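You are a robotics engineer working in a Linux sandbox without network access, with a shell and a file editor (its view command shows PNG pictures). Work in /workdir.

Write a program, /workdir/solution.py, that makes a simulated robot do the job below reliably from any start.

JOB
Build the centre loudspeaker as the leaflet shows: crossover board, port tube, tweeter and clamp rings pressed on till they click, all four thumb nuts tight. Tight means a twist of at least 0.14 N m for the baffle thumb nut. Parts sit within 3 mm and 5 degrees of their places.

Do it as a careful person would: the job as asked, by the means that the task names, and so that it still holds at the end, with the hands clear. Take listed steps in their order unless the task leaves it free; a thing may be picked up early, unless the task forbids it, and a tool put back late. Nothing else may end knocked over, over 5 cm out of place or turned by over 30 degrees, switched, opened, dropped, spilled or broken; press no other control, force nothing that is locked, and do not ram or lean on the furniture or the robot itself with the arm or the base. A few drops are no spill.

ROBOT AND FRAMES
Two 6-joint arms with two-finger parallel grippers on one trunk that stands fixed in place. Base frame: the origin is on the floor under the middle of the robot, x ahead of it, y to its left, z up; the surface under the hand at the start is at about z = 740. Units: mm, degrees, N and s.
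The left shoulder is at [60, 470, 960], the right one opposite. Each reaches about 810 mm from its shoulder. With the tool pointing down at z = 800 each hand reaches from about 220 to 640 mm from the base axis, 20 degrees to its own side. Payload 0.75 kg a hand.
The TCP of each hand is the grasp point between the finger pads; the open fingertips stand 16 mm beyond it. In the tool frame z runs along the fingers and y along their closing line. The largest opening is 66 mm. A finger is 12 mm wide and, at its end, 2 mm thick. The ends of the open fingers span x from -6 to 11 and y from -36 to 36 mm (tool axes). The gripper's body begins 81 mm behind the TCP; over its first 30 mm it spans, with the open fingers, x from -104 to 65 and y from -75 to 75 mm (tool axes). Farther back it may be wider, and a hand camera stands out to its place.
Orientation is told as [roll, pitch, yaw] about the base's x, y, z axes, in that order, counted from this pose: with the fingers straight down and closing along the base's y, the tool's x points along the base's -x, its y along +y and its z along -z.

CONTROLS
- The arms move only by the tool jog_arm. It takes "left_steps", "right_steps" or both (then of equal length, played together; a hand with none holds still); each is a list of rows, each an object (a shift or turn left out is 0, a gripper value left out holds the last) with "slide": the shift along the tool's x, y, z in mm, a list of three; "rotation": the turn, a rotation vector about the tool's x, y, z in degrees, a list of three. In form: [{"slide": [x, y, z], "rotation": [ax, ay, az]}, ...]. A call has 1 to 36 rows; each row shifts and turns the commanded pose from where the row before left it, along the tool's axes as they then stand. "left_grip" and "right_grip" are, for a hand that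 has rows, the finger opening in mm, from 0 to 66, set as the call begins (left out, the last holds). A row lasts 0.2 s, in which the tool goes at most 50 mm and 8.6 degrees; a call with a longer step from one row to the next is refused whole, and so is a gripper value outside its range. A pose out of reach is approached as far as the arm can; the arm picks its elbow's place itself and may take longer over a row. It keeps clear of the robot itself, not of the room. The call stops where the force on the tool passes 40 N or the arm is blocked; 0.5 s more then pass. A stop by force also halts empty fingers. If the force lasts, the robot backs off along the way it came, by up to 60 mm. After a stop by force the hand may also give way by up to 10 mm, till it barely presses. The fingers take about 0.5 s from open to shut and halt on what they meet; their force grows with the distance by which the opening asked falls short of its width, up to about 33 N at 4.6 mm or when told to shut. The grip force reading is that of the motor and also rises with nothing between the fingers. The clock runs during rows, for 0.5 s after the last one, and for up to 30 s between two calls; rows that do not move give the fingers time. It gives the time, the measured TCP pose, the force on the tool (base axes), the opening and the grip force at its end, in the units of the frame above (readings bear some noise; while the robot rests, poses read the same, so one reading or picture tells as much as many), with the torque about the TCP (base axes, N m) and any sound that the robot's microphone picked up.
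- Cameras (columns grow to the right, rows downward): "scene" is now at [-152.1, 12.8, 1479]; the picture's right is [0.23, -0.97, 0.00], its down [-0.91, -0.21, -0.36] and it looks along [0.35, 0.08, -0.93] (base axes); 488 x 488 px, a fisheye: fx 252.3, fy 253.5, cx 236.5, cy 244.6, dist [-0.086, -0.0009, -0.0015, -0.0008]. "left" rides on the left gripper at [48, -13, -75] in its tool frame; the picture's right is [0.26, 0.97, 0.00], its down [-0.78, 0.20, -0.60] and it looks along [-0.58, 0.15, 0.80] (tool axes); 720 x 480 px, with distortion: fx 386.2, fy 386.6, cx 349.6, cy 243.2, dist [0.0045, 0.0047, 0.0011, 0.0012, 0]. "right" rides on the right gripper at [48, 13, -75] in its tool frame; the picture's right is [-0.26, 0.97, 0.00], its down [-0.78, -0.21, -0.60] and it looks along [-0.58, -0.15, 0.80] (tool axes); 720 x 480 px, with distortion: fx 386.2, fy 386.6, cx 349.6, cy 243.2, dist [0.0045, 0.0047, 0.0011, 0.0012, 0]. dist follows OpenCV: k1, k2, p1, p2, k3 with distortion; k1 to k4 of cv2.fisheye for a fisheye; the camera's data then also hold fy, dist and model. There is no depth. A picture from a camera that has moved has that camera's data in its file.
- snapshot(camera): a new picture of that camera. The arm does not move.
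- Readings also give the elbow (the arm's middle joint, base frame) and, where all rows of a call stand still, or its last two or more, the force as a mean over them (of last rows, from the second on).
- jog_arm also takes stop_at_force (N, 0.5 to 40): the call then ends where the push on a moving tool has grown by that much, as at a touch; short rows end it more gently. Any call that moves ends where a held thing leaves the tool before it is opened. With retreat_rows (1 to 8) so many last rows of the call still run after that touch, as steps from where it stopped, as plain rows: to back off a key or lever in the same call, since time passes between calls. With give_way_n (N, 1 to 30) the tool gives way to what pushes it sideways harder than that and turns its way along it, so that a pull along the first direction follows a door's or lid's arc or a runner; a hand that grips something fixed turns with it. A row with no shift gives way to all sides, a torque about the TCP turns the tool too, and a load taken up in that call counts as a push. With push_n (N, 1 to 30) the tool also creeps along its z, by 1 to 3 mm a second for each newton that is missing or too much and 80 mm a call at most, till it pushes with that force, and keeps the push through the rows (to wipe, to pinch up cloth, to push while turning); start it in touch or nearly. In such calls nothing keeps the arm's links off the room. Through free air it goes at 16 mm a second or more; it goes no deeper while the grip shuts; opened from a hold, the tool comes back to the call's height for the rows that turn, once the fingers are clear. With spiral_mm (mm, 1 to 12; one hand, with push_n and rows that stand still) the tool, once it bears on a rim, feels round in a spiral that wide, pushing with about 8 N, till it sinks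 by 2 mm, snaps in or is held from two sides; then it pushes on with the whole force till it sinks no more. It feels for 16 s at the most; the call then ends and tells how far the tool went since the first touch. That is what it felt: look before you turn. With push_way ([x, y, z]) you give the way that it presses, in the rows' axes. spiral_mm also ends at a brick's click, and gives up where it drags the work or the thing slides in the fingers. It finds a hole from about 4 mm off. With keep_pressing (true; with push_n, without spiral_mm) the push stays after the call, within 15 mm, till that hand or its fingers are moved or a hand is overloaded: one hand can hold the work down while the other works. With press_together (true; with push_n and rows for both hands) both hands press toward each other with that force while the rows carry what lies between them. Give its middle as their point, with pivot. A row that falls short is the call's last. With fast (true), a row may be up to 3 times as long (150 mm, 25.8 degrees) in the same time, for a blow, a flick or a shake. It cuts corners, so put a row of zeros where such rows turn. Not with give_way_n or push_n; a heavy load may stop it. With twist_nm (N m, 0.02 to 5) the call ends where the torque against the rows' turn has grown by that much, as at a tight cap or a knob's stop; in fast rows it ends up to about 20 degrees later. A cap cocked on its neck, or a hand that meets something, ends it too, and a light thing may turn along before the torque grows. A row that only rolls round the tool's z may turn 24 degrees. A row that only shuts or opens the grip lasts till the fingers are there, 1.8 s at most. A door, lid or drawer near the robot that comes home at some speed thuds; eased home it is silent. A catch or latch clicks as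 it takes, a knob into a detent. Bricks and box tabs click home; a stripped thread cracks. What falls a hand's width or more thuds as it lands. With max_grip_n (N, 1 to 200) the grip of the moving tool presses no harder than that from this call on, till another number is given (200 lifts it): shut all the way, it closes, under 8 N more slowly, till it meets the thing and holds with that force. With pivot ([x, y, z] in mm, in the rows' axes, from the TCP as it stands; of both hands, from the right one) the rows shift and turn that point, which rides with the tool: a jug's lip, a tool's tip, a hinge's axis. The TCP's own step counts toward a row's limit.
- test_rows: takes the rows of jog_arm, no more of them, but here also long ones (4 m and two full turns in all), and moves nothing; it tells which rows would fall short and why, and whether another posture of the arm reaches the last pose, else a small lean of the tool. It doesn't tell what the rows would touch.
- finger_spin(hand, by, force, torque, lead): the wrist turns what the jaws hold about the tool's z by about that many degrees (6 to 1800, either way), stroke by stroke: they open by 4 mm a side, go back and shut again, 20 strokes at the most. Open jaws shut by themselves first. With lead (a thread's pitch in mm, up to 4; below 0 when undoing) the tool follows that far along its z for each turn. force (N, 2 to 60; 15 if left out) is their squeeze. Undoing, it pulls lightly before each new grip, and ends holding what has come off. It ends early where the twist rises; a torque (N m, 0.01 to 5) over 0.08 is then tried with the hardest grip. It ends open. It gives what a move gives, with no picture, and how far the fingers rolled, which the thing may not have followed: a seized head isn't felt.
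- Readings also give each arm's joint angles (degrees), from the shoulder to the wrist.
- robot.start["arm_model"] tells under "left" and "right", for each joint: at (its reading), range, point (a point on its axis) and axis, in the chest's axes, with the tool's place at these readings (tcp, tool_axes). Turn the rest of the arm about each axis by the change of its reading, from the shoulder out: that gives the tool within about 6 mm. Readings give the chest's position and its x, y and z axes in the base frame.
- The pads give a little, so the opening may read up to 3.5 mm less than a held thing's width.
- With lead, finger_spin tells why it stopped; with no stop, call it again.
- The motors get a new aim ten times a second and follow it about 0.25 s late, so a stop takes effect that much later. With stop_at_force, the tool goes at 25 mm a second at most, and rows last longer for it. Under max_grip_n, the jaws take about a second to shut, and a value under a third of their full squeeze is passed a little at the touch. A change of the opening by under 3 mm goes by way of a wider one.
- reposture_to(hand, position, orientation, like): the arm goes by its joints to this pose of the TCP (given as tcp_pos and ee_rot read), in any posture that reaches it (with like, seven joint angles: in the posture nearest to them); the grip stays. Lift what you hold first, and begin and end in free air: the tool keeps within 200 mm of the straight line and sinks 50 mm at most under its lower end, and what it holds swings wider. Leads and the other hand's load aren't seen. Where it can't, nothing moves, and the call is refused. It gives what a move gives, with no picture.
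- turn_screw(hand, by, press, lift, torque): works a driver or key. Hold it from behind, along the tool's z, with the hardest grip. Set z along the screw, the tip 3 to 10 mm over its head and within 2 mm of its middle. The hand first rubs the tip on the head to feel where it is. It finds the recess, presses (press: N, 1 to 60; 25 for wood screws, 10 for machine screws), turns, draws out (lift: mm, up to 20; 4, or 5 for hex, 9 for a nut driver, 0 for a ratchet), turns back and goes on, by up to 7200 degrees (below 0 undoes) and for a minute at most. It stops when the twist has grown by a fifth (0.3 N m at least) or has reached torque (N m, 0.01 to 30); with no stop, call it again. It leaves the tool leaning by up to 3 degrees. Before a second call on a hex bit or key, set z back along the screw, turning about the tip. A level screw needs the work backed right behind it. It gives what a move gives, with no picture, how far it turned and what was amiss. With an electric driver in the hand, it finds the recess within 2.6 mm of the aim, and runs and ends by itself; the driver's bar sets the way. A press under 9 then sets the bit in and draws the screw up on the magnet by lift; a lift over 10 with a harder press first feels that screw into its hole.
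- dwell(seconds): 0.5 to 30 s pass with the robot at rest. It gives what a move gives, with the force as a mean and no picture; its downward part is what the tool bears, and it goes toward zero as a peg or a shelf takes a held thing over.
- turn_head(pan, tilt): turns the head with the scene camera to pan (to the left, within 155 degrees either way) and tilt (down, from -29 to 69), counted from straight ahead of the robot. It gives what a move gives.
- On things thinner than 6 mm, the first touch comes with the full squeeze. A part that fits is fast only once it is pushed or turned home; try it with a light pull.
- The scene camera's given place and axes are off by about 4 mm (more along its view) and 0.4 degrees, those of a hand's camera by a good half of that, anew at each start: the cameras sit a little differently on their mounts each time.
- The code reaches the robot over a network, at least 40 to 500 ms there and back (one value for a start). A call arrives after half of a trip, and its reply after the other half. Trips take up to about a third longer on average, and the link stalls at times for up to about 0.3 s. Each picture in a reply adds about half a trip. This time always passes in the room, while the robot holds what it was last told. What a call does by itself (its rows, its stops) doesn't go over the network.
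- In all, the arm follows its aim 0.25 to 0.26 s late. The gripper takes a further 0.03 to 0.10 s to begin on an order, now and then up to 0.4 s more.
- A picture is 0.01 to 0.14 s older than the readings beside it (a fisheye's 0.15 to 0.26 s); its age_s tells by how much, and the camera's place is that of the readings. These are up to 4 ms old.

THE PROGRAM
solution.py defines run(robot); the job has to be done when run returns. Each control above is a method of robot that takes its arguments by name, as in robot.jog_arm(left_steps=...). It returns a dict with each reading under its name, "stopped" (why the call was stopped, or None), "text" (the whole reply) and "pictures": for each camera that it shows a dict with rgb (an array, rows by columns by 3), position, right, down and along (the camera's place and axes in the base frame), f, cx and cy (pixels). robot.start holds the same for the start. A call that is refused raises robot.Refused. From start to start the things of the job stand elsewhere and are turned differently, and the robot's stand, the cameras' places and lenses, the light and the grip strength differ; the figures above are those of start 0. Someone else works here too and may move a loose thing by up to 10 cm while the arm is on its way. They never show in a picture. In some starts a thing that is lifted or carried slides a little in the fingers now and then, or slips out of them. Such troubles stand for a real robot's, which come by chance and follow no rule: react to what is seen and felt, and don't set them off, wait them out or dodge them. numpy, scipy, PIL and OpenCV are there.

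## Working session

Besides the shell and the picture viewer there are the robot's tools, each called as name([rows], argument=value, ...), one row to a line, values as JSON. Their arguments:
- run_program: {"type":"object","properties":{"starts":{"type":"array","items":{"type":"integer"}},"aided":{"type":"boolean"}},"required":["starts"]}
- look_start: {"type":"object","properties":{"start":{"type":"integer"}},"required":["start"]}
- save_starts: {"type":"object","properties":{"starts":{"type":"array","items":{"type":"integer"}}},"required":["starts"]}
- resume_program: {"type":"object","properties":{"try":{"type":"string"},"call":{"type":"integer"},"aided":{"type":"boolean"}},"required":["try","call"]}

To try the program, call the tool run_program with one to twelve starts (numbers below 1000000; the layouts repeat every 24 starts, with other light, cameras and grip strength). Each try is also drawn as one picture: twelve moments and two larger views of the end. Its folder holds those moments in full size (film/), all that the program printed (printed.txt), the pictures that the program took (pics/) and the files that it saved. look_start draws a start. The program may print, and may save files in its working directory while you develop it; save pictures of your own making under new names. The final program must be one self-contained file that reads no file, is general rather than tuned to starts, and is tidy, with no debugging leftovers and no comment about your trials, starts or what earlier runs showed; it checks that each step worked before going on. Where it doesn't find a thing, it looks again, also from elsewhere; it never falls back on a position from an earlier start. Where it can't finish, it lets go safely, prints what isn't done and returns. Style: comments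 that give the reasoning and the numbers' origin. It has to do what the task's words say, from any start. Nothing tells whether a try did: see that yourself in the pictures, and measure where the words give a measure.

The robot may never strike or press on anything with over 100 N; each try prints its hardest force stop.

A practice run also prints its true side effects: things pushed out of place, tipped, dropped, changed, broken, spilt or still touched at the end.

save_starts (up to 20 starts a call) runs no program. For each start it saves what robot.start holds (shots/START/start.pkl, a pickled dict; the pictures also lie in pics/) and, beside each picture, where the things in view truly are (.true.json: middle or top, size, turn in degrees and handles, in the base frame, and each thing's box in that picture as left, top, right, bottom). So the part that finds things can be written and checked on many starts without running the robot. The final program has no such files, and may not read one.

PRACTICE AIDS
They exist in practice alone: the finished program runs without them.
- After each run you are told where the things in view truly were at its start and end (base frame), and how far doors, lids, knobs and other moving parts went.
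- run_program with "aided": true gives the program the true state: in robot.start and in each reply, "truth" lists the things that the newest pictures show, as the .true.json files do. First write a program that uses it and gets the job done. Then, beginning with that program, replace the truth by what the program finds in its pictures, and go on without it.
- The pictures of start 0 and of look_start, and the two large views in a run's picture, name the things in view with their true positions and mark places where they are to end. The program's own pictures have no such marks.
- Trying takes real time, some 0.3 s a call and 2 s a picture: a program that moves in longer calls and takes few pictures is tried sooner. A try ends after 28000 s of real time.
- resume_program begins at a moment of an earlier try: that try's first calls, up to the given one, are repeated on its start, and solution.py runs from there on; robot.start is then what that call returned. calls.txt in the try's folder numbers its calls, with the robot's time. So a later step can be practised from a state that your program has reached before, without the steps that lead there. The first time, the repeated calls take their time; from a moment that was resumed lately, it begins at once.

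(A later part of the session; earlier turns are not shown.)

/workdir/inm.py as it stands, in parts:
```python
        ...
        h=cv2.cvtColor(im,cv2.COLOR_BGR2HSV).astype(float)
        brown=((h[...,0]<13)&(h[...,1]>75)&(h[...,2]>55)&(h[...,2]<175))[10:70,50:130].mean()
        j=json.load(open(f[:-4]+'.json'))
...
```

View /workdir/tmp/m.png

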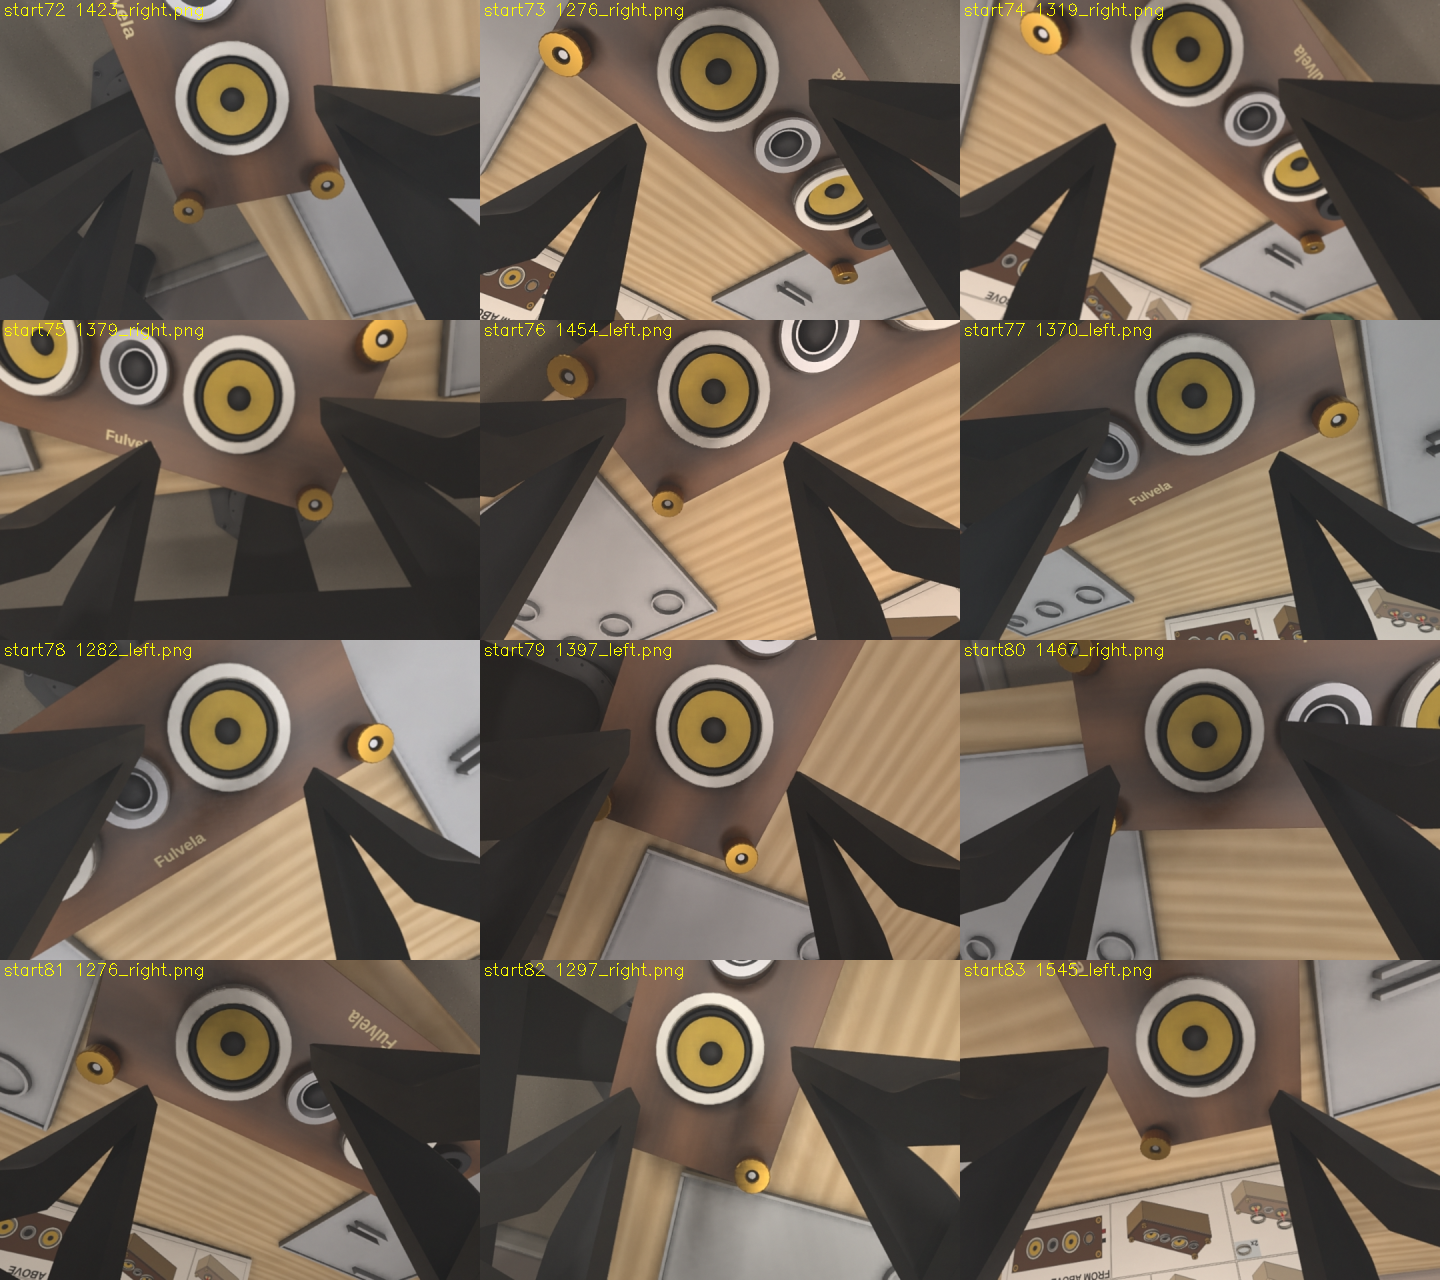

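```bash
cd /workdir && sed -i 's/(h\[...,0\]<13)&(h\[...,1\]>75)/((h[...,0]<13)|(h[...,0]>170))\&(h[...,1]>40)/' inm.py && OMP_NUM_THREADS=1 python3 inm.py 034 && echo ok
```

```text
runs/034_start72 
runs/034_start73 
runs/034_start74 
runs/034_start75 
runs/034_start76 
runs/034_start77 
runs/034_start78 
runs/034_start79 
runs/034_start80 
runs/034_start81 
runs/034_start82 
runs/034_start83 
ok
```

View /workdir/tmp/m.png

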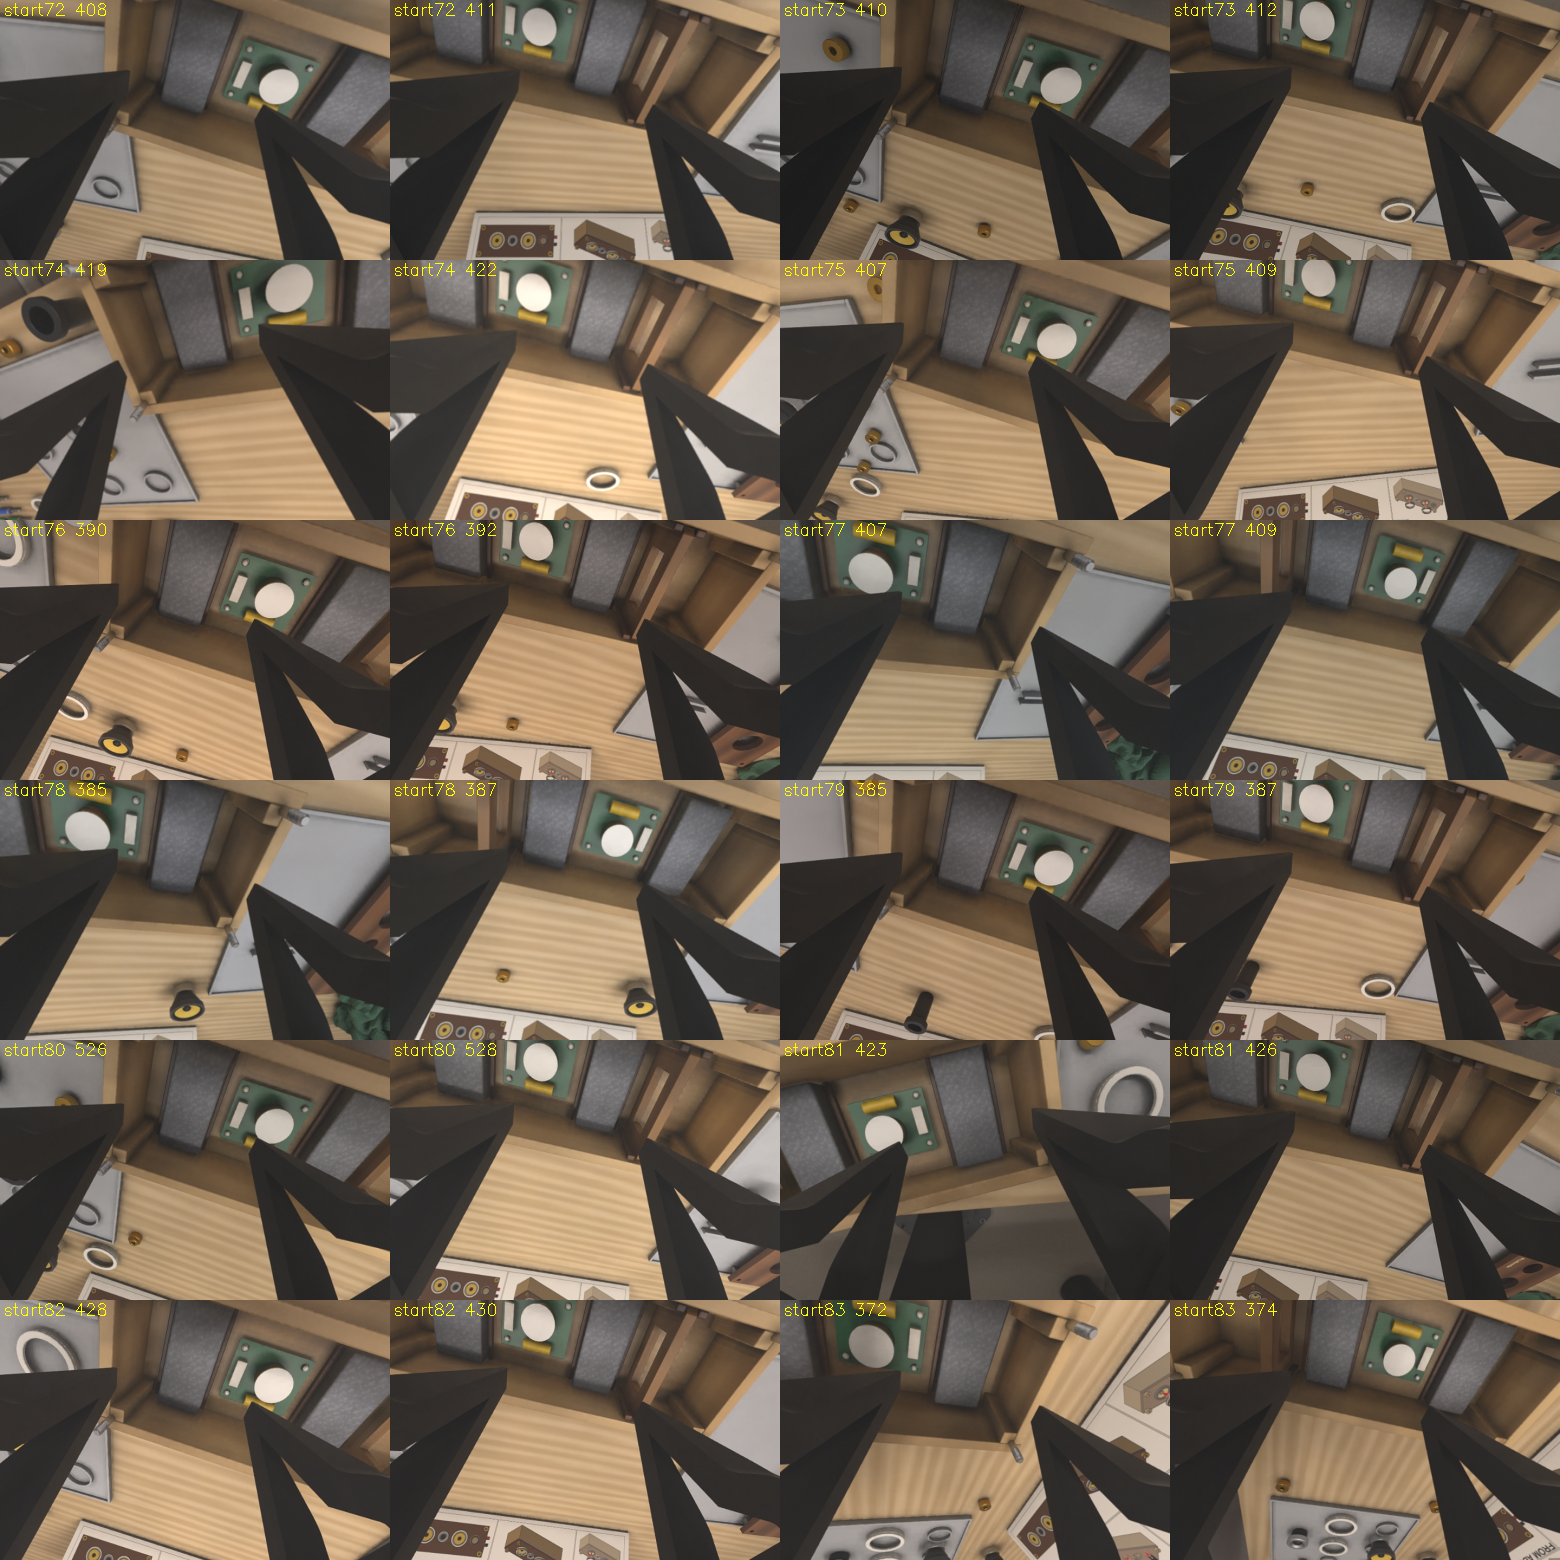

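run_program(starts=[84,85,86,87,88,89,90,91,92,93,94,95], aided=false)

```text
start 84: the program ran to its end; ended at 2044 s after 1193 calls; force stops 0; side effects: none; picture: runs/035_start84/film.png
truly, at the start (base frame, mm): speaker cabinet middle [450.0, 20.0, 788.0], turned -90.0 degrees; window brace middle [441.0, 286.0, 778.0], turned -2.0 degrees; front baffle middle [414.0, 427.0, 762.0], turned -2.0 degrees; felt pad middle [326.0, 134.0, 751.0], turned -57.0 degrees; felt pad middle [581.0, 132.0, 751.0], turned -54.0 degrees; woofer middle [295.0, 37.0, 761.0], turned 128.0 degrees; woofer middle [362.0, -374.0, 767.0], turned 121.0 degrees; crossover board middle [509.0, 284.0, 757.0], turned -92.0 degrees; tweeter middle [419.0, -289.0, 758.0], turned 31.0 degrees; port tube middle [343.0, -260.0, 773.0], turned -103.0 degrees; clamp ring middle [614.0, -91.0, 746.0], turned 172.0 degrees; clamp ring middle [507.0, -479.0, 746.0], turned -3.0 degrees; baffle thumb nut middle [552.0, 54.0, 747.0], turned -31.0 degrees; baffle thumb nut middle [575.0, -348.0, 750.0], turned 106.0 degrees; baffle thumb nut middle [279.0, -483.0, 747.0], turned 42.0 degrees; speaker driver tray middle [420.0, -290.0, 746.0], turned -90.0 degrees
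truly, at the end (base frame, mm): speaker cabinet middle [311.0, 50.0, 788.0], turned -91.0 degrees; front baffle middle [310.0, 44.0, 819.0], turned -91.0 degrees; woofer middle [311.0, 91.0, 811.0], turned 142.0 degrees; woofer middle [308.0, -30.0, 811.0], turned 164.0 degrees; tweeter middle [310.0, 30.0, 821.0], turned 61.0 degrees; port tube middle [312.0, 148.0, 806.0], turned -44.0 degrees; clamp ring middle [311.0, 90.0, 830.0], turned -129.0 degrees; clamp ring middle [309.0, -30.0, 830.0], turned 56.0 degrees; baffle thumb nut middle [357.0, 177.0, 831.0], turned -97.0 degrees; baffle thumb nut middle [352.0, -91.0, 831.0], turned 87.0 degrees; orange plug middle [300.0, -621.0, 746.0], turned -175.0 degrees; orange plug middle [340.0, -621.0, 746.0], turned -80.0 degrees; red plug middle [374.0, -621.0, 746.0], turned -6.0 degrees; red plug middle [414.0, -621.0, 746.0], turned -144.0 degrees; blue gig t-shirt middle [392.0, 749.0, 793.0], its own corners (two of the hem, then the upper outer ends) [[482.0, 719.0, 742.0], [437.0, 737.0, 741.0], [468.0, 809.0, 755.0], [470.0, 787.0, 742.0]], the middle of its top edge [350.0, 748.0, 838.0], 10% lying open; yellow plug middle [448.0, -621.0, 746.0], turned -175.0 degrees
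The loudspeaker is built.

start 85: the program ran to its end; ended at 511 s after 221 calls; force stops 0; side effects: none; picture: runs/035_start85/film.png
truly, at the start (base frame, mm): speaker cabinet middle [598.0, 119.0, 788.0], turned -93.0 degrees; window brace middle [522.0, 385.0, 778.0], turned -6.0 degrees; front baffle middle [504.0, 528.0, 762.0], turned -6.0 degrees; felt pad middle [420.0, 142.0, 751.0], turned 174.0 degrees; felt pad middle [336.0, 182.0, 751.0], turned -158.0 degrees; woofer middle [455.0, 40.0, 761.0], turned 120.0 degrees; woofer middle [312.0, -223.0, 761.0], turned -160.0 degrees; crossover board middle [583.0, 412.0, 757.0], turned 160.0 degrees; tweeter middle [361.0, -4.0, 752.0], turned 0.0 degrees; port tube middle [665.0, -212.0, 767.0], turned 9.0 degrees; clamp ring middle [504.0, -191.0, 752.0], turned 57.0 degrees; clamp ring middle [662.0, -344.0, 746.0], turned 16.0 degrees; baffle thumb nut middle [455.0, -335.0, 750.0], turned 19.0 degrees; baffle thumb nut middle [403.0, -359.0, 747.0], turned -129.0 degrees; baffle thumb nut middle [643.0, -158.0, 747.0], turned 47.0 degrees; speaker driver tray middle [470.0, -190.0, 746.0], turned -90.0 degrees
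truly, at the end (base frame, mm): speaker cabinet middle [598.0, 119.0, 788.0], turned -93.0 degrees; window brace middle [522.0, 385.0, 778.0], turned -6.0 degrees; front baffle middle [504.0, 528.0, 762.0], turned -6.0 degrees; felt pad middle [420.0, 142.0, 751.0], turned 174.0 degrees; felt pad middle [336.0, 182.0, 751.0], turned -158.0 degrees; woofer middle [455.0, 40.0, 761.0], turned 120.0 degrees; woofer middle [312.0, -223.0, 761.0], turned -160.0 degrees; crossover board middle [583.0, 412.0, 757.0], turned 160.0 degrees; tweeter middle [361.0, -4.0, 752.0], turned 0.0 degrees; port tube middle [665.0, -212.0, 767.0], turned 9.0 degrees; clamp ring middle [504.0, -191.0, 752.0], turned 57.0 degrees; clamp ring middle [662.0, -344.0, 746.0], turned 16.0 degrees; baffle thumb nut middle [455.0, -335.0, 750.0], turned 19.0 degrees; baffle thumb nut middle [306.0, -1.0, 747.0], turned 76.0 degrees; baffle thumb nut middle [403.0, -359.0, 747.0], turned -129.0 degrees; baffle thumb nut middle [643.0, -158.0, 747.0], turned 47.0 degrees
Trying again: the right hand does not make out the cabinet.
Trying again: the right hand does not make out the cabinet.
Trying again: the right hand does not make out the cabinet.
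Trying again: the right hand does not make out the cabinet.
Trying again: the right hand does not make out the cabinet.
Trying again: the right hand does not make out the cabinet.
Trying again: the right hand does not make out the cabinet.
Trying again: the right hand does not make out the cabinet.
Trying again: the right hand does not make out the cabinet.
Stopped: the right hand does not make out the cabinet. Not done: crossover board, window brace, felt pad, felt pad, baffle, thumb nut, thumb nut, thumb nut, thumb nut, tweeter, port tube, woofer, woofer, clamp ring, clamp ring.

start 86: the program ran to its end; ended at 2383 s after 1234 calls; force stops 0; side effects: none; picture: runs/035_start86/film.png
truly, at the start (base frame, mm): speaker cabinet middle [450.0, -30.0, 788.0], turned -90.0 degrees; window brace middle [472.0, 232.0, 778.0], turned -1.0 degrees; front baffle middle [441.0, 373.0, 762.0], turned -1.0 degrees; felt pad middle [330.0, 234.0, 757.0], turned -1.0 degrees; felt pad middle [405.0, 233.0, 757.0], turned -1.0 degrees; woofer middle [443.0, -329.0, 767.0], turned -132.0 degrees; woofer middle [417.0, -240.0, 767.0], turned -40.0 degrees; crossover board middle [290.0, 84.0, 751.0], turned -4.0 degrees; tweeter middle [403.0, -500.0, 752.0], turned 26.0 degrees; port tube middle [615.0, -493.0, 767.0], turned -123.0 degrees; clamp ring middle [289.0, -103.0, 746.0], turned -41.0 degrees; clamp ring middle [321.0, -414.0, 752.0], turned 126.0 degrees; baffle thumb nut middle [364.0, -108.0, 747.0], turned 2.0 degrees; baffle thumb nut middle [570.0, -384.0, 750.0], turned -86.0 degrees; baffle thumb nut middle [622.0, -347.0, 747.0], turned -138.0 degrees; baffle thumb nut middle [328.0, -529.0, 747.0], turned 138.0 degrees
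truly, at the end (base frame, mm): speaker cabinet middle [297.0, 8.0, 788.0], turned -93.0 degrees; front baffle middle [297.0, 2.0, 819.0], turned -93.0 degrees; felt pad middle [298.0, 36.0, 760.0], turned 87.0 degrees; woofer middle [293.0, -72.0, 811.0], turned -90.0 degrees; woofer middle [300.0, 48.0, 811.0], turned 7.0 degrees; crossover board middle [295.0, -28.0, 765.0], turned -93.0 degrees; tweeter middle [296.0, -12.0, 821.0], turned 128.0 degrees; port tube middle [303.0, 106.0, 806.0], turned -50.0 degrees; clamp ring middle [293.0, -72.0, 830.0], turned -15.0 degrees; clamp ring middle [299.0, 48.0, 830.0], turned -177.0 degrees; baffle thumb nut middle [348.0, 133.0, 831.0], turned -101.0 degrees; baffle thumb nut middle [333.0, -134.0, 831.0], turned 176.0 degrees; blue gig t-shirt middle [392.0, 699.0, 793.0], its own corners (two of the hem, then the upper outer ends) [[482.0, 669.0, 742.0], [437.0, 687.0, 741.0], [468.0, 759.0, 755.0], [470.0, 737.0, 742.0]], the middle of its top edge [350.0, 698.0, 838.0], 10% lying open; orange plug middle [300.0, -671.0, 746.0], turned -175.0 degrees; orange plug middle [340.0, -671.0, 746.0], turned -80.0 degrees; red plug middle [374.0, -671.0, 746.0], turned -6.0 degrees
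Trying again: the thumb nut is not between the fingers.
The loudspeaker is built.

start 87: the program ran to its end; ended at 2423 s after 1173 calls; force stops 0; side effects: none; picture: runs/035_start87/film.png
truly, at the start (base frame, mm): speaker cabinet middle [450.0, 70.0, 788.0], turned -90.0 degrees; window brace middle [449.0, 326.0, 778.0], turned 3.0 degrees; front baffle middle [410.0, 464.0, 762.0], turned 3.0 degrees; felt pad middle [308.0, 319.0, 757.0], turned 3.0 degrees; felt pad middle [382.0, 323.0, 757.0], turned 3.0 degrees; woofer middle [404.0, -147.0, 767.0], turned -138.0 degrees; woofer middle [460.0, -260.0, 767.0], turned 20.0 degrees; crossover board middle [335.0, 162.0, 751.0], turned 70.0 degrees; tweeter middle [330.0, -243.0, 758.0], turned 172.0 degrees; port tube middle [307.0, -427.0, 767.0], turned 77.0 degrees; clamp ring middle [387.0, -448.0, 746.0], turned 78.0 degrees; clamp ring middle [314.0, 8.0, 746.0], turned 129.0 degrees; baffle thumb nut middle [315.0, 94.0, 747.0], turned -15.0 degrees; baffle thumb nut middle [331.0, -135.0, 753.0], turned 110.0 degrees; baffle thumb nut middle [272.0, -258.0, 747.0], turned -47.0 degrees; speaker driver tray middle [420.0, -240.0, 746.0], turned -90.0 degrees
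truly, at the end (base frame, mm): speaker cabinet middle [381.0, 63.0, 788.0], turned -103.0 degrees; front baffle middle [380.0, 58.0, 819.0], turned -103.0 degrees; woofer middle [389.0, 103.0, 811.0], turned -166.0 degrees; woofer middle [363.0, -14.0, 811.0], turned 52.0 degrees; tweeter middle [377.0, 44.0, 821.0], turned 25.0 degrees; port tube middle [402.0, 159.0, 806.0], turned 157.0 degrees; clamp ring middle [364.0, -14.0, 830.0], turned 140.0 degrees; clamp ring middle [390.0, 103.0, 830.0], turned -33.0 degrees; baffle thumb nut middle [451.0, 178.0, 831.0], turned -2.0 degrees; orange plug middle [300.0, -571.0, 746.0], turned -175.0 degrees; orange plug middle [340.0, -571.0, 746.0], turned -80.0 degrees; red plug middle [374.0, -571.0, 746.0], turned -6.0 degrees; red plug middle [414.0, -571.0, 746.0], turned -144.0 degrees; yellow plug middle [448.0, -571.0, 746.0], turned -175.0 degrees; orange lead middle [320.0, -713.0, 742.0]; yellow plug middle [488.0, -571.0, 746.0], turned -80.0 degrees
Trying again: the thumb nut is not between the fingers.
The loudspeaker is built.

start 88: the program ran to its end; ended at 2207 s after 1276 calls; force stops 0; side effects: none; picture: runs/035_start88/film.png
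truly, at the start (base frame, mm): speaker cabinet middle [528.0, 61.0, 788.0], turned -86.0 degrees; window brace middle [507.0, 337.0, 778.0], turned 2.0 degrees; front baffle middle [469.0, 476.0, 762.0], turned 2.0 degrees; felt pad middle [334.0, 195.0, 751.0], turned -64.0 degrees; felt pad middle [398.0, 85.0, 751.0], turned -74.0 degrees; woofer middle [512.0, -156.0, 767.0], turned 12.0 degrees; woofer middle [714.0, -211.0, 761.0], turned -148.0 degrees; crossover board middle [575.0, 340.0, 757.0], turned -88.0 degrees; tweeter middle [600.0, -433.0, 752.0], turned 13.0 degrees; port tube middle [360.0, -310.0, 773.0], turned -77.0 degrees; clamp ring middle [387.0, -234.0, 752.0], turned 123.0 degrees; clamp ring middle [500.0, -443.0, 746.0], turned -110.0 degrees; baffle thumb nut middle [354.0, -164.0, 753.0], turned -122.0 degrees; baffle thumb nut middle [428.0, 147.0, 747.0], turned -159.0 degrees; baffle thumb nut middle [411.0, -49.0, 747.0], turned 20.0 degrees; baffle thumb nut middle [328.0, 15.0, 747.0], turned 51.0 degrees
truly, at the end (base frame, mm): speaker cabinet middle [347.0, 37.0, 788.0], turned -84.0 degrees; front baffle middle [348.0, 31.0, 819.0], turned -84.0 degrees; woofer middle [343.0, 76.0, 811.0], turned 108.0 degrees; woofer middle [356.0, -42.0, 811.0], turned -29.0 degrees; tweeter middle [350.0, 17.0, 821.0], turned 79.0 degrees; port tube middle [338.0, 135.0, 806.0], turned -28.0 degrees; clamp ring middle [356.0, -43.0, 830.0], turned 143.0 degrees; clamp ring middle [344.0, 77.0, 830.0], turned 131.0 degrees; baffle thumb nut middle [318.0, -106.0, 831.0], turned 39.0 degrees; orange plug middle [350.0, -571.0, 746.0], turned -175.0 degrees; orange plug middle [390.0, -571.0, 746.0], turned -80.0 degrees; red plug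 middle [424.0, -571.0, 746.0], turned -6.0 degrees; red plug middle [464.0, -571.0, 746.0], turned -144.0 degrees; orange lead middle [370.0, -713.0, 742.0]; yellow plug middle [498.0, -571.0, 746.0], turned -175.0 degrees; speaker panel tray middle [472.0, 401.0, 749.0], turned -88.0 degrees
The loudspeaker is built.

start 89: the program ran to its end; ended at 2149 s after 1201 calls; force stops 0; side effects: none; picture: runs/035_start89/film.png
truly, at the start (base frame, mm): speaker cabinet middle [387.0, 133.0, 788.0], turned 50.0 degrees; window brace middle [512.0, 380.0, 778.0], turned 0.0 degrees; front baffle middle [480.0, 520.0, 762.0], turned 0.0 degrees; felt pad middle [606.0, 242.0, 751.0], turned 51.0 degrees; felt pad middle [435.0, 397.0, 757.0], turned -110.0 degrees; woofer middle [691.0, -239.0, 761.0], turned -28.0 degrees; woofer middle [496.0, -372.0, 761.0], turned -124.0 degrees; crossover board middle [580.0, 380.0, 757.0], turned -90.0 degrees; tweeter middle [386.0, -353.0, 752.0], turned 75.0 degrees; port tube middle [288.0, -159.0, 767.0], turned 34.0 degrees; clamp ring middle [619.0, 136.0, 746.0], turned -40.0 degrees; clamp ring middle [492.0, -96.0, 752.0], turned 129.0 degrees; baffle thumb nut middle [559.0, -291.0, 753.0], turned -23.0 degrees; baffle thumb nut middle [568.0, -152.0, 753.0], turned -128.0 degrees; baffle thumb nut middle [600.0, 24.0, 747.0], turned -113.0 degrees; baffle thumb nut middle [379.0, -202.0, 753.0], turned 12.0 degrees
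truly, at the end (base frame, mm): speaker cabinet middle [407.0, 98.0, 788.0], turned 61.0 degrees; front baffle middle [410.0, 102.0, 819.0], turned 61.0 degrees; woofer middle [447.0, 167.0, 811.0], turned -72.0 degrees; woofer middle [388.0, 63.0, 811.0], turned 27.0 degrees; tweeter middle [417.0, 115.0, 821.0], turned 38.0 degrees; port tube middle [359.0, 12.0, 806.0], turned 34.0 degrees; clamp ring middle [447.0, 167.0, 830.0], turned 66.0 degrees; clamp ring middle [388.0, 62.0, 830.0], turned 83.0 degrees; orange plug middle [350.0, -521.0, 746.0], turned -175.0 degrees; orange plug middle [390.0, -521.0, 746.0], turned -80.0 degrees; red plug middle [424.0, -521.0, 746.0], turned -6.0 degrees; orange lead middle [370.0, -663.0, 742.0]; red plug middle [464.0, -521.0, 746.0], turned -144.0 degrees; yellow plug middle [498.0, -521.0, 746.0], turned -175.0 degrees; red lead middle [444.0, -663.0, 742.0]; speaker panel tray middle [480.0, 445.0, 749.0], turned -90.0 degrees
The loudspeaker is built.

start 90: the program ran to its end; ended at 2367 s after 1389 calls; force stops 0; side effects: none; picture: runs/035_start90/film.png
truly, at the start (base frame, mm): speaker cabinet middle [546.0, -36.0, 788.0], turned -9.0 degrees; window brace middle [562.0, 280.0, 778.0], turned 0.0 degrees; front baffle middle [530.0, 420.0, 762.0], turned 0.0 degrees; felt pad middle [420.0, 280.0, 757.0], turned 0.0 degrees; felt pad middle [419.0, 130.0, 751.0], turned -43.0 degrees; woofer middle [605.0, -212.0, 767.0], turned -90.0 degrees; woofer middle [362.0, -376.0, 761.0], turned -49.0 degrees; crossover board middle [646.0, 117.0, 751.0], turned -9.0 degrees; tweeter middle [678.0, -330.0, 752.0], turned -28.0 degrees; port tube middle [691.0, -474.0, 767.0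], turned 118.0 degrees; clamp ring middle [515.0, -212.0, 752.0], turned -90.0 degrees; clamp ring middle [515.0, -300.0, 752.0], turned -90.0 degrees; baffle thumb nut middle [469.0, -474.0, 747.0], turned -119.0 degrees; baffle thumb nut middle [617.0, -142.0, 747.0], turned -81.0 degrees; baffle thumb nut middle [445.0, -220.0, 753.0], turned 175.0 degrees; baffle thumb nut middle [617.0, -401.0, 753.0], turned -180.0 degrees
truly, at the end (base frame, mm): speaker cabinet middle [413.0, 60.0, 788.0], turned -94.0 degrees; front baffle middle [413.0, 54.0, 819.0], turned -94.0 degrees; woofer middle [416.0, 100.0, 811.0], turned 177.0 degrees; woofer middle [409.0, -20.0, 811.0], turned -38.0 degrees; tweeter middle [412.0, 40.0, 821.0], turned 13.0 degrees; port tube middle [420.0, 158.0, 806.0], turned -155.0 degrees; clamp ring middle [416.0, 100.0, 830.0], turned -48.0 degrees; clamp ring middle [408.0, -20.0, 830.0], turned -62.0 degrees; baffle thumb nut middle [447.0, -82.0, 831.0], turned -89.0 degrees; baffle thumb nut middle [465.0, 185.0, 831.0], turned 62.0 degrees; orange plug middle [400.0, -621.0, 746.0], turned -175.0 degrees; orange plug middle [440.0, -621.0, 746.0], turned -80.0 degrees; red plug middle [474.0, -621.0, 746.0], turned -6.0 degrees; blue gig t-shirt middle [492.0, 749.0, 793.0], its own corners (two of the hem, then the upper outer ends) [[582.0, 719.0, 742.0], [537.0, 737.0, 741.0], [568.0, 809.0, 755.0], [570.0, 787.0, 742.0]], the middle of its top edge [450.0, 748.0, 838.0], 10% lying open; red plug middle [514.0, -621.0, 746.0], turned -144.0 degrees; orange lead middle [420.0, -763.0, 742.0]
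Trying again: the felt pad is no longer where it lay.
Trying again: the thumb nut is not between the fingers.
Trying again: the thumb nut is no longer where it lay.
The loudspeaker is built.

start 91: the program ran to its end; ended at 2429 s after 1279 calls; force stops 0; side effects: none; picture: runs/035_start91/film.png
truly, at the start (base frame, mm): speaker cabinet middle [500.0, 170.0, 788.0], turned -90.0 degrees; window brace middle [512.0, 430.0, 778.0], turned 0.0 degrees; front baffle middle [480.0, 570.0, 762.0], turned 0.0 degrees; felt pad middle [370.0, 430.0, 757.0], turned 0.0 degrees; felt pad middle [445.0, 430.0, 757.0], turned 0.0 degrees; woofer middle [359.0, -49.0, 767.0], turned -144.0 degrees; woofer middle [625.0, 92.0, 761.0], turned 53.0 degrees; crossover board middle [376.0, 290.0, 751.0], turned -34.0 degrees; tweeter middle [646.0, -73.0, 752.0], turned -177.0 degrees; port tube middle [690.0, -281.0, 767.0], turned 132.0 degrees; clamp ring middle [376.0, 179.0, 746.0], turned -41.0 degrees; clamp ring middle [677.0, -178.0, 746.0], turned 20.0 degrees; baffle thumb nut middle [439.0, -340.0, 747.0], turned -93.0 degrees; baffle thumb nut middle [554.0, -152.0, 753.0], turned 171.0 degrees; baffle thumb nut middle [283.0, -193.0, 747.0], turned 161.0 degrees; baffle thumb nut middle [325.0, 99.0, 747.0], turned -145.0 degrees
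truly, at the end (base frame, mm): speaker cabinet middle [352.0, 176.0, 788.0], turned -90.0 degrees; front baffle middle [352.0, 171.0, 819.0], turned -90.0 degrees; woofer middle [352.0, 217.0, 811.0], turned 34.0 degrees; woofer middle [352.0, 97.0, 811.0], turned 143.0 degrees; tweeter middle [352.0, 157.0, 821.0], turned 15.0 degrees; port tube middle [352.0, 275.0, 806.0], turned 177.0 degrees; clamp ring middle [352.0, 217.0, 830.0], turned -12.0 degrees; clamp ring middle [352.0, 97.0, 830.0], turned 155.0 degrees; baffle thumb nut middle [396.0, 36.0, 831.0], turned 102.0 degrees; baffle thumb nut middle [308.0, 36.0, 831.0], turned -2.0 degrees; orange plug middle [350.0, -471.0, 746.0], turned -175.0 degrees; orange plug middle [390.0, -471.0, 746.0], turned -80.0 degrees; orange lead middle [370.0, -613.0, 742.0]; red plug middle [424.0, -471.0, 746.0], turned -6.0 degrees; red lead middle [444.0, -613.0, 742.0]; red plug middle [464.0, -471.0, 746.0], turned -144.0 degrees
The loudspeaker is built.

start 92: the program ran to its end; ended at 2483 s after 1210 calls; force stops 0; side effects: none; picture: runs/035_start92/film.png
truly, at the start (base frame, mm): speaker cabinet middle [450.0, 20.0, 788.0], turned -90.0 degrees; window brace middle [462.0, 280.0, 778.0], turned 0.0 degrees; front baffle middle [430.0, 420.0, 762.0], turned 0.0 degrees; felt pad middle [333.0, 103.0, 751.0], turned 39.0 degrees; felt pad middle [527.0, 279.0, 757.0], turned -113.0 degrees; woofer middle [420.0, -193.0, 767.0], turned -85.0 degrees; woofer middle [336.0, -100.0, 761.0], turned -60.0 degrees; crossover board middle [625.0, 278.0, 751.0], turned -179.0 degrees; tweeter middle [635.0, -429.0, 752.0], turned 28.0 degrees; port tube middle [373.0, -318.0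, 773.0], turned -58.0 degrees; clamp ring middle [470.0, -486.0, 746.0], turned -26.0 degrees; clamp ring middle [571.0, -75.0, 746.0], turned -44.0 degrees; baffle thumb nut middle [593.0, 45.0, 747.0], turned 148.0 degrees; baffle thumb nut middle [638.0, -263.0, 747.0], turned 27.0 degrees; baffle thumb nut middle [575.0, -301.0, 747.0], turned 25.0 degrees; speaker driver tray middle [420.0, -290.0, 746.0], turned -90.0 degrees
truly, at the end (base frame, mm): speaker cabinet middle [332.0, 12.0, 788.0], turned -90.0 degrees; front baffle middle [332.0, 6.0, 819.0], turned -90.0 degrees; felt pad middle [333.0, 41.0, 760.0], turned -90.0 degrees; woofer middle [332.0, -68.0, 811.0], turned -55.0 degrees; woofer middle [332.0, 52.0, 811.0], turned 102.0 degrees; crossover board middle [332.0, -24.0, 765.0], turned -90.0 degrees; tweeter middle [332.0, -8.0, 821.0], turned 92.0 degrees; port tube middle [332.0, 110.0, 806.0], turned -13.0 degrees; clamp ring middle [332.0, 52.0, 830.0], turned -169.0 degrees; clamp ring middle [332.0, -68.0, 830.0], turned -148.0 degrees; baffle thumb nut middle [376.0, -127.0, 831.0], turned 109.0 degrees; baffle thumb nut middle [375.0, 141.0, 831.0], turned 68.0 degrees; orange plug middle [300.0, -621.0, 746.0], turned -175.0 degrees; orange plug middle [340.0, -621.0, 746.0], turned -80.0 degrees; red plug middle [374.0, -621.0, 746.0], turned -6.0 degrees; red plug middle [414.0, -621.0, 746.0], turned -144.0 degrees
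The loudspeaker is built.

start 93: the program ran to its end; ended at 2325 s after 1242 calls; force stops 0; side effects: none; picture: runs/035_start93/film.png
truly, at the start (base frame, mm): speaker cabinet middle [549.0, 154.0, 788.0], turned -93.0 degrees; window brace middle [522.0, 431.0, 778.0], turned 1.0 degrees; front baffle middle [488.0, 570.0, 762.0], turned 1.0 degrees; felt pad middle [380.0, 428.0, 757.0], turned 1.0 degrees; felt pad middle [397.0, 233.0, 751.0], turned -87.0 degrees; woofer middle [313.0, -64.0, 761.0], turned 121.0 degrees; woofer middle [483.0, -73.0, 767.0], turned -123.0 degrees; crossover board middle [467.0, 427.0, 757.0], turned -72.0 degrees; tweeter middle [368.0, -187.0, 758.0], turned 180.0 degrees; port tube middle [623.0, -165.0, 767.0], turned -102.0 degrees; clamp ring middle [690.0, -260.0, 746.0], turned 9.0 degrees; clamp ring middle [372.0, 46.0, 746.0], turned -93.0 degrees; baffle thumb nut middle [429.0, -164.0, 753.0], turned -32.0 degrees; baffle thumb nut middle [443.0, 163.0, 747.0], turned 60.0 degrees; baffle thumb nut middle [392.0, -303.0, 747.0], turned 173.0 degrees; baffle thumb nut middle [374.0, 105.0, 747.0], turned 81.0 degrees
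truly, at the end (base frame, mm): speaker cabinet middle [355.0, 209.0, 788.0], turned -97.0 degrees; front baffle middle [354.0, 203.0, 819.0], turned -97.0 degrees; woofer middle [360.0, 249.0, 811.0], turned -49.0 degrees; woofer middle [346.0, 130.0, 811.0], turned -9.0 degrees; tweeter middle [352.0, 189.0, 821.0], turned 83.0 degrees; port tube middle [366.0, 306.0, 806.0], turned -34.0 degrees; clamp ring middle [345.0, 130.0, 830.0], turned -87.0 degrees; clamp ring middle [359.0, 249.0, 830.0], turned 96.0 degrees; baffle thumb nut middle [295.0, 75.0, 831.0], turned -173.0 degrees; baffle thumb nut middle [382.0, 65.0, 831.0], turned -79.0 degrees; orange plug middle [350.0, -471.0, 746.0], turned -175.0 degrees; orange plug middle [390.0, -471.0, 746.0], turned -80.0 degrees; orange lead middle [370.0, -613.0, 742.0]; red plug middle [424.0, -471.0, 746.0], turned -6.0 degrees; red lead middle [444.0, -613.0, 742.0]; red plug middle [464.0, -471.0, 746.0], turned -144.0 degrees
Trying again: the fingers did not get the woofer.
Trying again: the woofer is not where it seems to be.
The loudspeaker is built.

start 94: the program ran to its end; ended at 2356 s after 1409 calls; force stops 0; side effects: none; picture: runs/035_start94/film.png
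truly, at the start (base frame, mm): speaker cabinet middle [487.0, 12.0, 788.0], turned -88.0 degrees; window brace middle [480.0, 285.0, 778.0], turned 0.0 degrees; front baffle middle [448.0, 425.0, 762.0], turned 0.0 degrees; felt pad middle [353.0, 94.0, 751.0], turned 37.0 degrees; felt pad middle [366.0, 275.0, 757.0], turned -136.0 degrees; woofer middle [610.0, -100.0, 761.0], turned -161.0 degrees; woofer middle [336.0, -143.0, 761.0], turned -66.0 degrees; crossover board middle [612.0, 23.0, 751.0], turned 130.0 degrees; tweeter middle [303.0, -345.0, 752.0], turned -163.0 degrees; port tube middle [438.0, -311.0, 773.0], turned 150.0 degrees; clamp ring middle [549.0, -515.0, 746.0], turned -63.0 degrees; clamp ring middle [355.0, -504.0, 746.0], turned -80.0 degrees; baffle thumb nut middle [475.0, -219.0, 753.0], turned 79.0 degrees; baffle thumb nut middle [594.0, -285.0, 753.0], turned 161.0 degrees; baffle thumb nut middle [351.0, -9.0, 747.0], turned 46.0 degrees; baffle thumb nut middle [594.0, -390.0, 753.0], turned 107.0 degrees
truly, at the end (base frame, mm): speaker cabinet middle [346.0, 35.0, 788.0], turned -91.0 degrees; front baffle middle [347.0, 28.0, 819.0], turned -91.0 degrees; felt pad middle [346.0, -67.0, 760.0], turned 89.0 degrees; woofer middle [345.0, -47.0, 811.0], turned -75.0 degrees; woofer middle [348.0, 74.0, 811.0], turned -161.0 degrees; tweeter middle [347.0, 14.0, 821.0], turned -104.0 degrees; port tube middle [348.0, 132.0, 806.0], turned -151.0 degrees; clamp ring middle [348.0, 74.0, 830.0], turned -77.0 degrees; clamp ring middle [346.0, -46.0, 830.0], turned -141.0 degrees; baffle thumb nut middle [392.0, 162.0, 831.0], turned -140.0 degrees; baffle thumb nut middle [388.0, -106.0, 831.0], turned 15.0 degrees;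 baffle thumb nut middle [300.0, -105.0, 831.0], turned 144.0 degrees; orange plug middle [350.0, -621.0, 746.0], turned -175.0 degrees; orange plug middle [390.0, -621.0, 746.0], turned -80.0 degrees; red plug middle [424.0, -621.0, 746.0], turned -6.0 degrees; blue gig t-shirt middle [442.0, 749.0, 793.0], its own corners (two of the hem, then the upper outer ends) [[532.0, 719.0, 742.0], [487.0, 737.0, 741.0], [518.0, 809.0, 755.0], [520.0, 787.0, 742.0]], the middle of its top edge [400.0, 748.0, 838.0], 10% lying open
Trying again: the crossover board slipped out of the fingers.
Trying again: the crossover board slipped out of the fingers.
Trying again: the tweeter slipped out of the fingers.
Trying again: the woofer slipped out of the fingers.
The loudspeaker is built.

start 95: the program ran to its end; ended at 2675 s after 1479 calls; force stops 0; side effects: none; picture: runs/035_start95/film.png
truly, at the start (base frame, mm): speaker cabinet middle [492.0, 33.0, 788.0], turned 8.0 degrees; window brace middle [512.0, 285.0, 778.0], turned 1.0 degrees; front baffle middle [477.0, 424.0, 762.0], turned 1.0 degrees; felt pad middle [370.0, 282.0, 757.0], turned 1.0 degrees; felt pad middle [393.0, 162.0, 751.0], turned -115.0 degrees; woofer middle [555.0, -212.0, 767.0], turned -90.0 degrees; woofer middle [452.0, -339.0, 767.0], turned 156.0 degrees; crossover board middle [580.0, 286.0, 757.0], turned -89.0 degrees; tweeter middle [463.0, -471.0, 752.0], turned 40.0 degrees; port tube middle [375.0, -269.0, 773.0], turned 35.0 degrees; clamp ring middle [402.0, -106.0, 746.0], turned -20.0 degrees; clamp ring middle [735.0, -288.0, 746.0], turned -148.0 degrees; baffle thumb nut middle [640.0, -455.0, 747.0], turned 82.0 degrees; baffle thumb nut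 middle [619.0, -117.0, 747.0], turned -15.0 degrees; baffle thumb nut middle [370.0, -206.0, 753.0], turned 45.0 degrees; speaker driver tray middle [470.0, -290.0, 746.0], turned -90.0 degrees
truly, at the end (base frame, mm): speaker cabinet middle [368.0, 45.0, 788.0], turned -88.0 degrees; front baffle middle [369.0, 38.0, 819.0], turned -88.0 degrees; woofer middle [367.0, 84.0, 811.0], turned -165.0 degrees; woofer middle [371.0, -36.0, 811.0], turned -158.0 degrees; tweeter middle [370.0, 24.0, 821.0], turned -63.0 degrees; port tube middle [365.0, 142.0, 806.0], turned 66.0 degrees; clamp ring middle [367.0, 84.0, 830.0], turned -152.0 degrees; clamp ring middle [372.0, -36.0, 830.0], turned -11.0 degrees; baffle thumb nut middle [408.0, 174.0, 831.0], turned -32.0 degrees; orange plug middle [350.0, -621.0, 746.0], turned -175.0 degrees; orange plug middle [390.0, -621.0, 746.0], turned -80.0 degrees; red plug middle [424.0, -621.0, 746.0], turned -6.0 degrees; red plug middle [464.0, -621.0, 746.0], turned -144.0 degrees; blue gig t-shirt middle [442.0, 749.0, 793.0], its own corners (two of the hem, then the upper outer ends) [[532.0, 719.0, 742.0], [487.0, 737.0, 741.0], [518.0, 809.0, 755.0], [520.0, 787.0, 742.0]], the middle of its top edge [400.0, 748.0, 838.0], 10% lying open; yellow plug middle [498.0, -621.0, 746.0], turned -175.0 degrees; orange lead middle [370.0, -763.0, 742.0]
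The loudspeaker is built.
```

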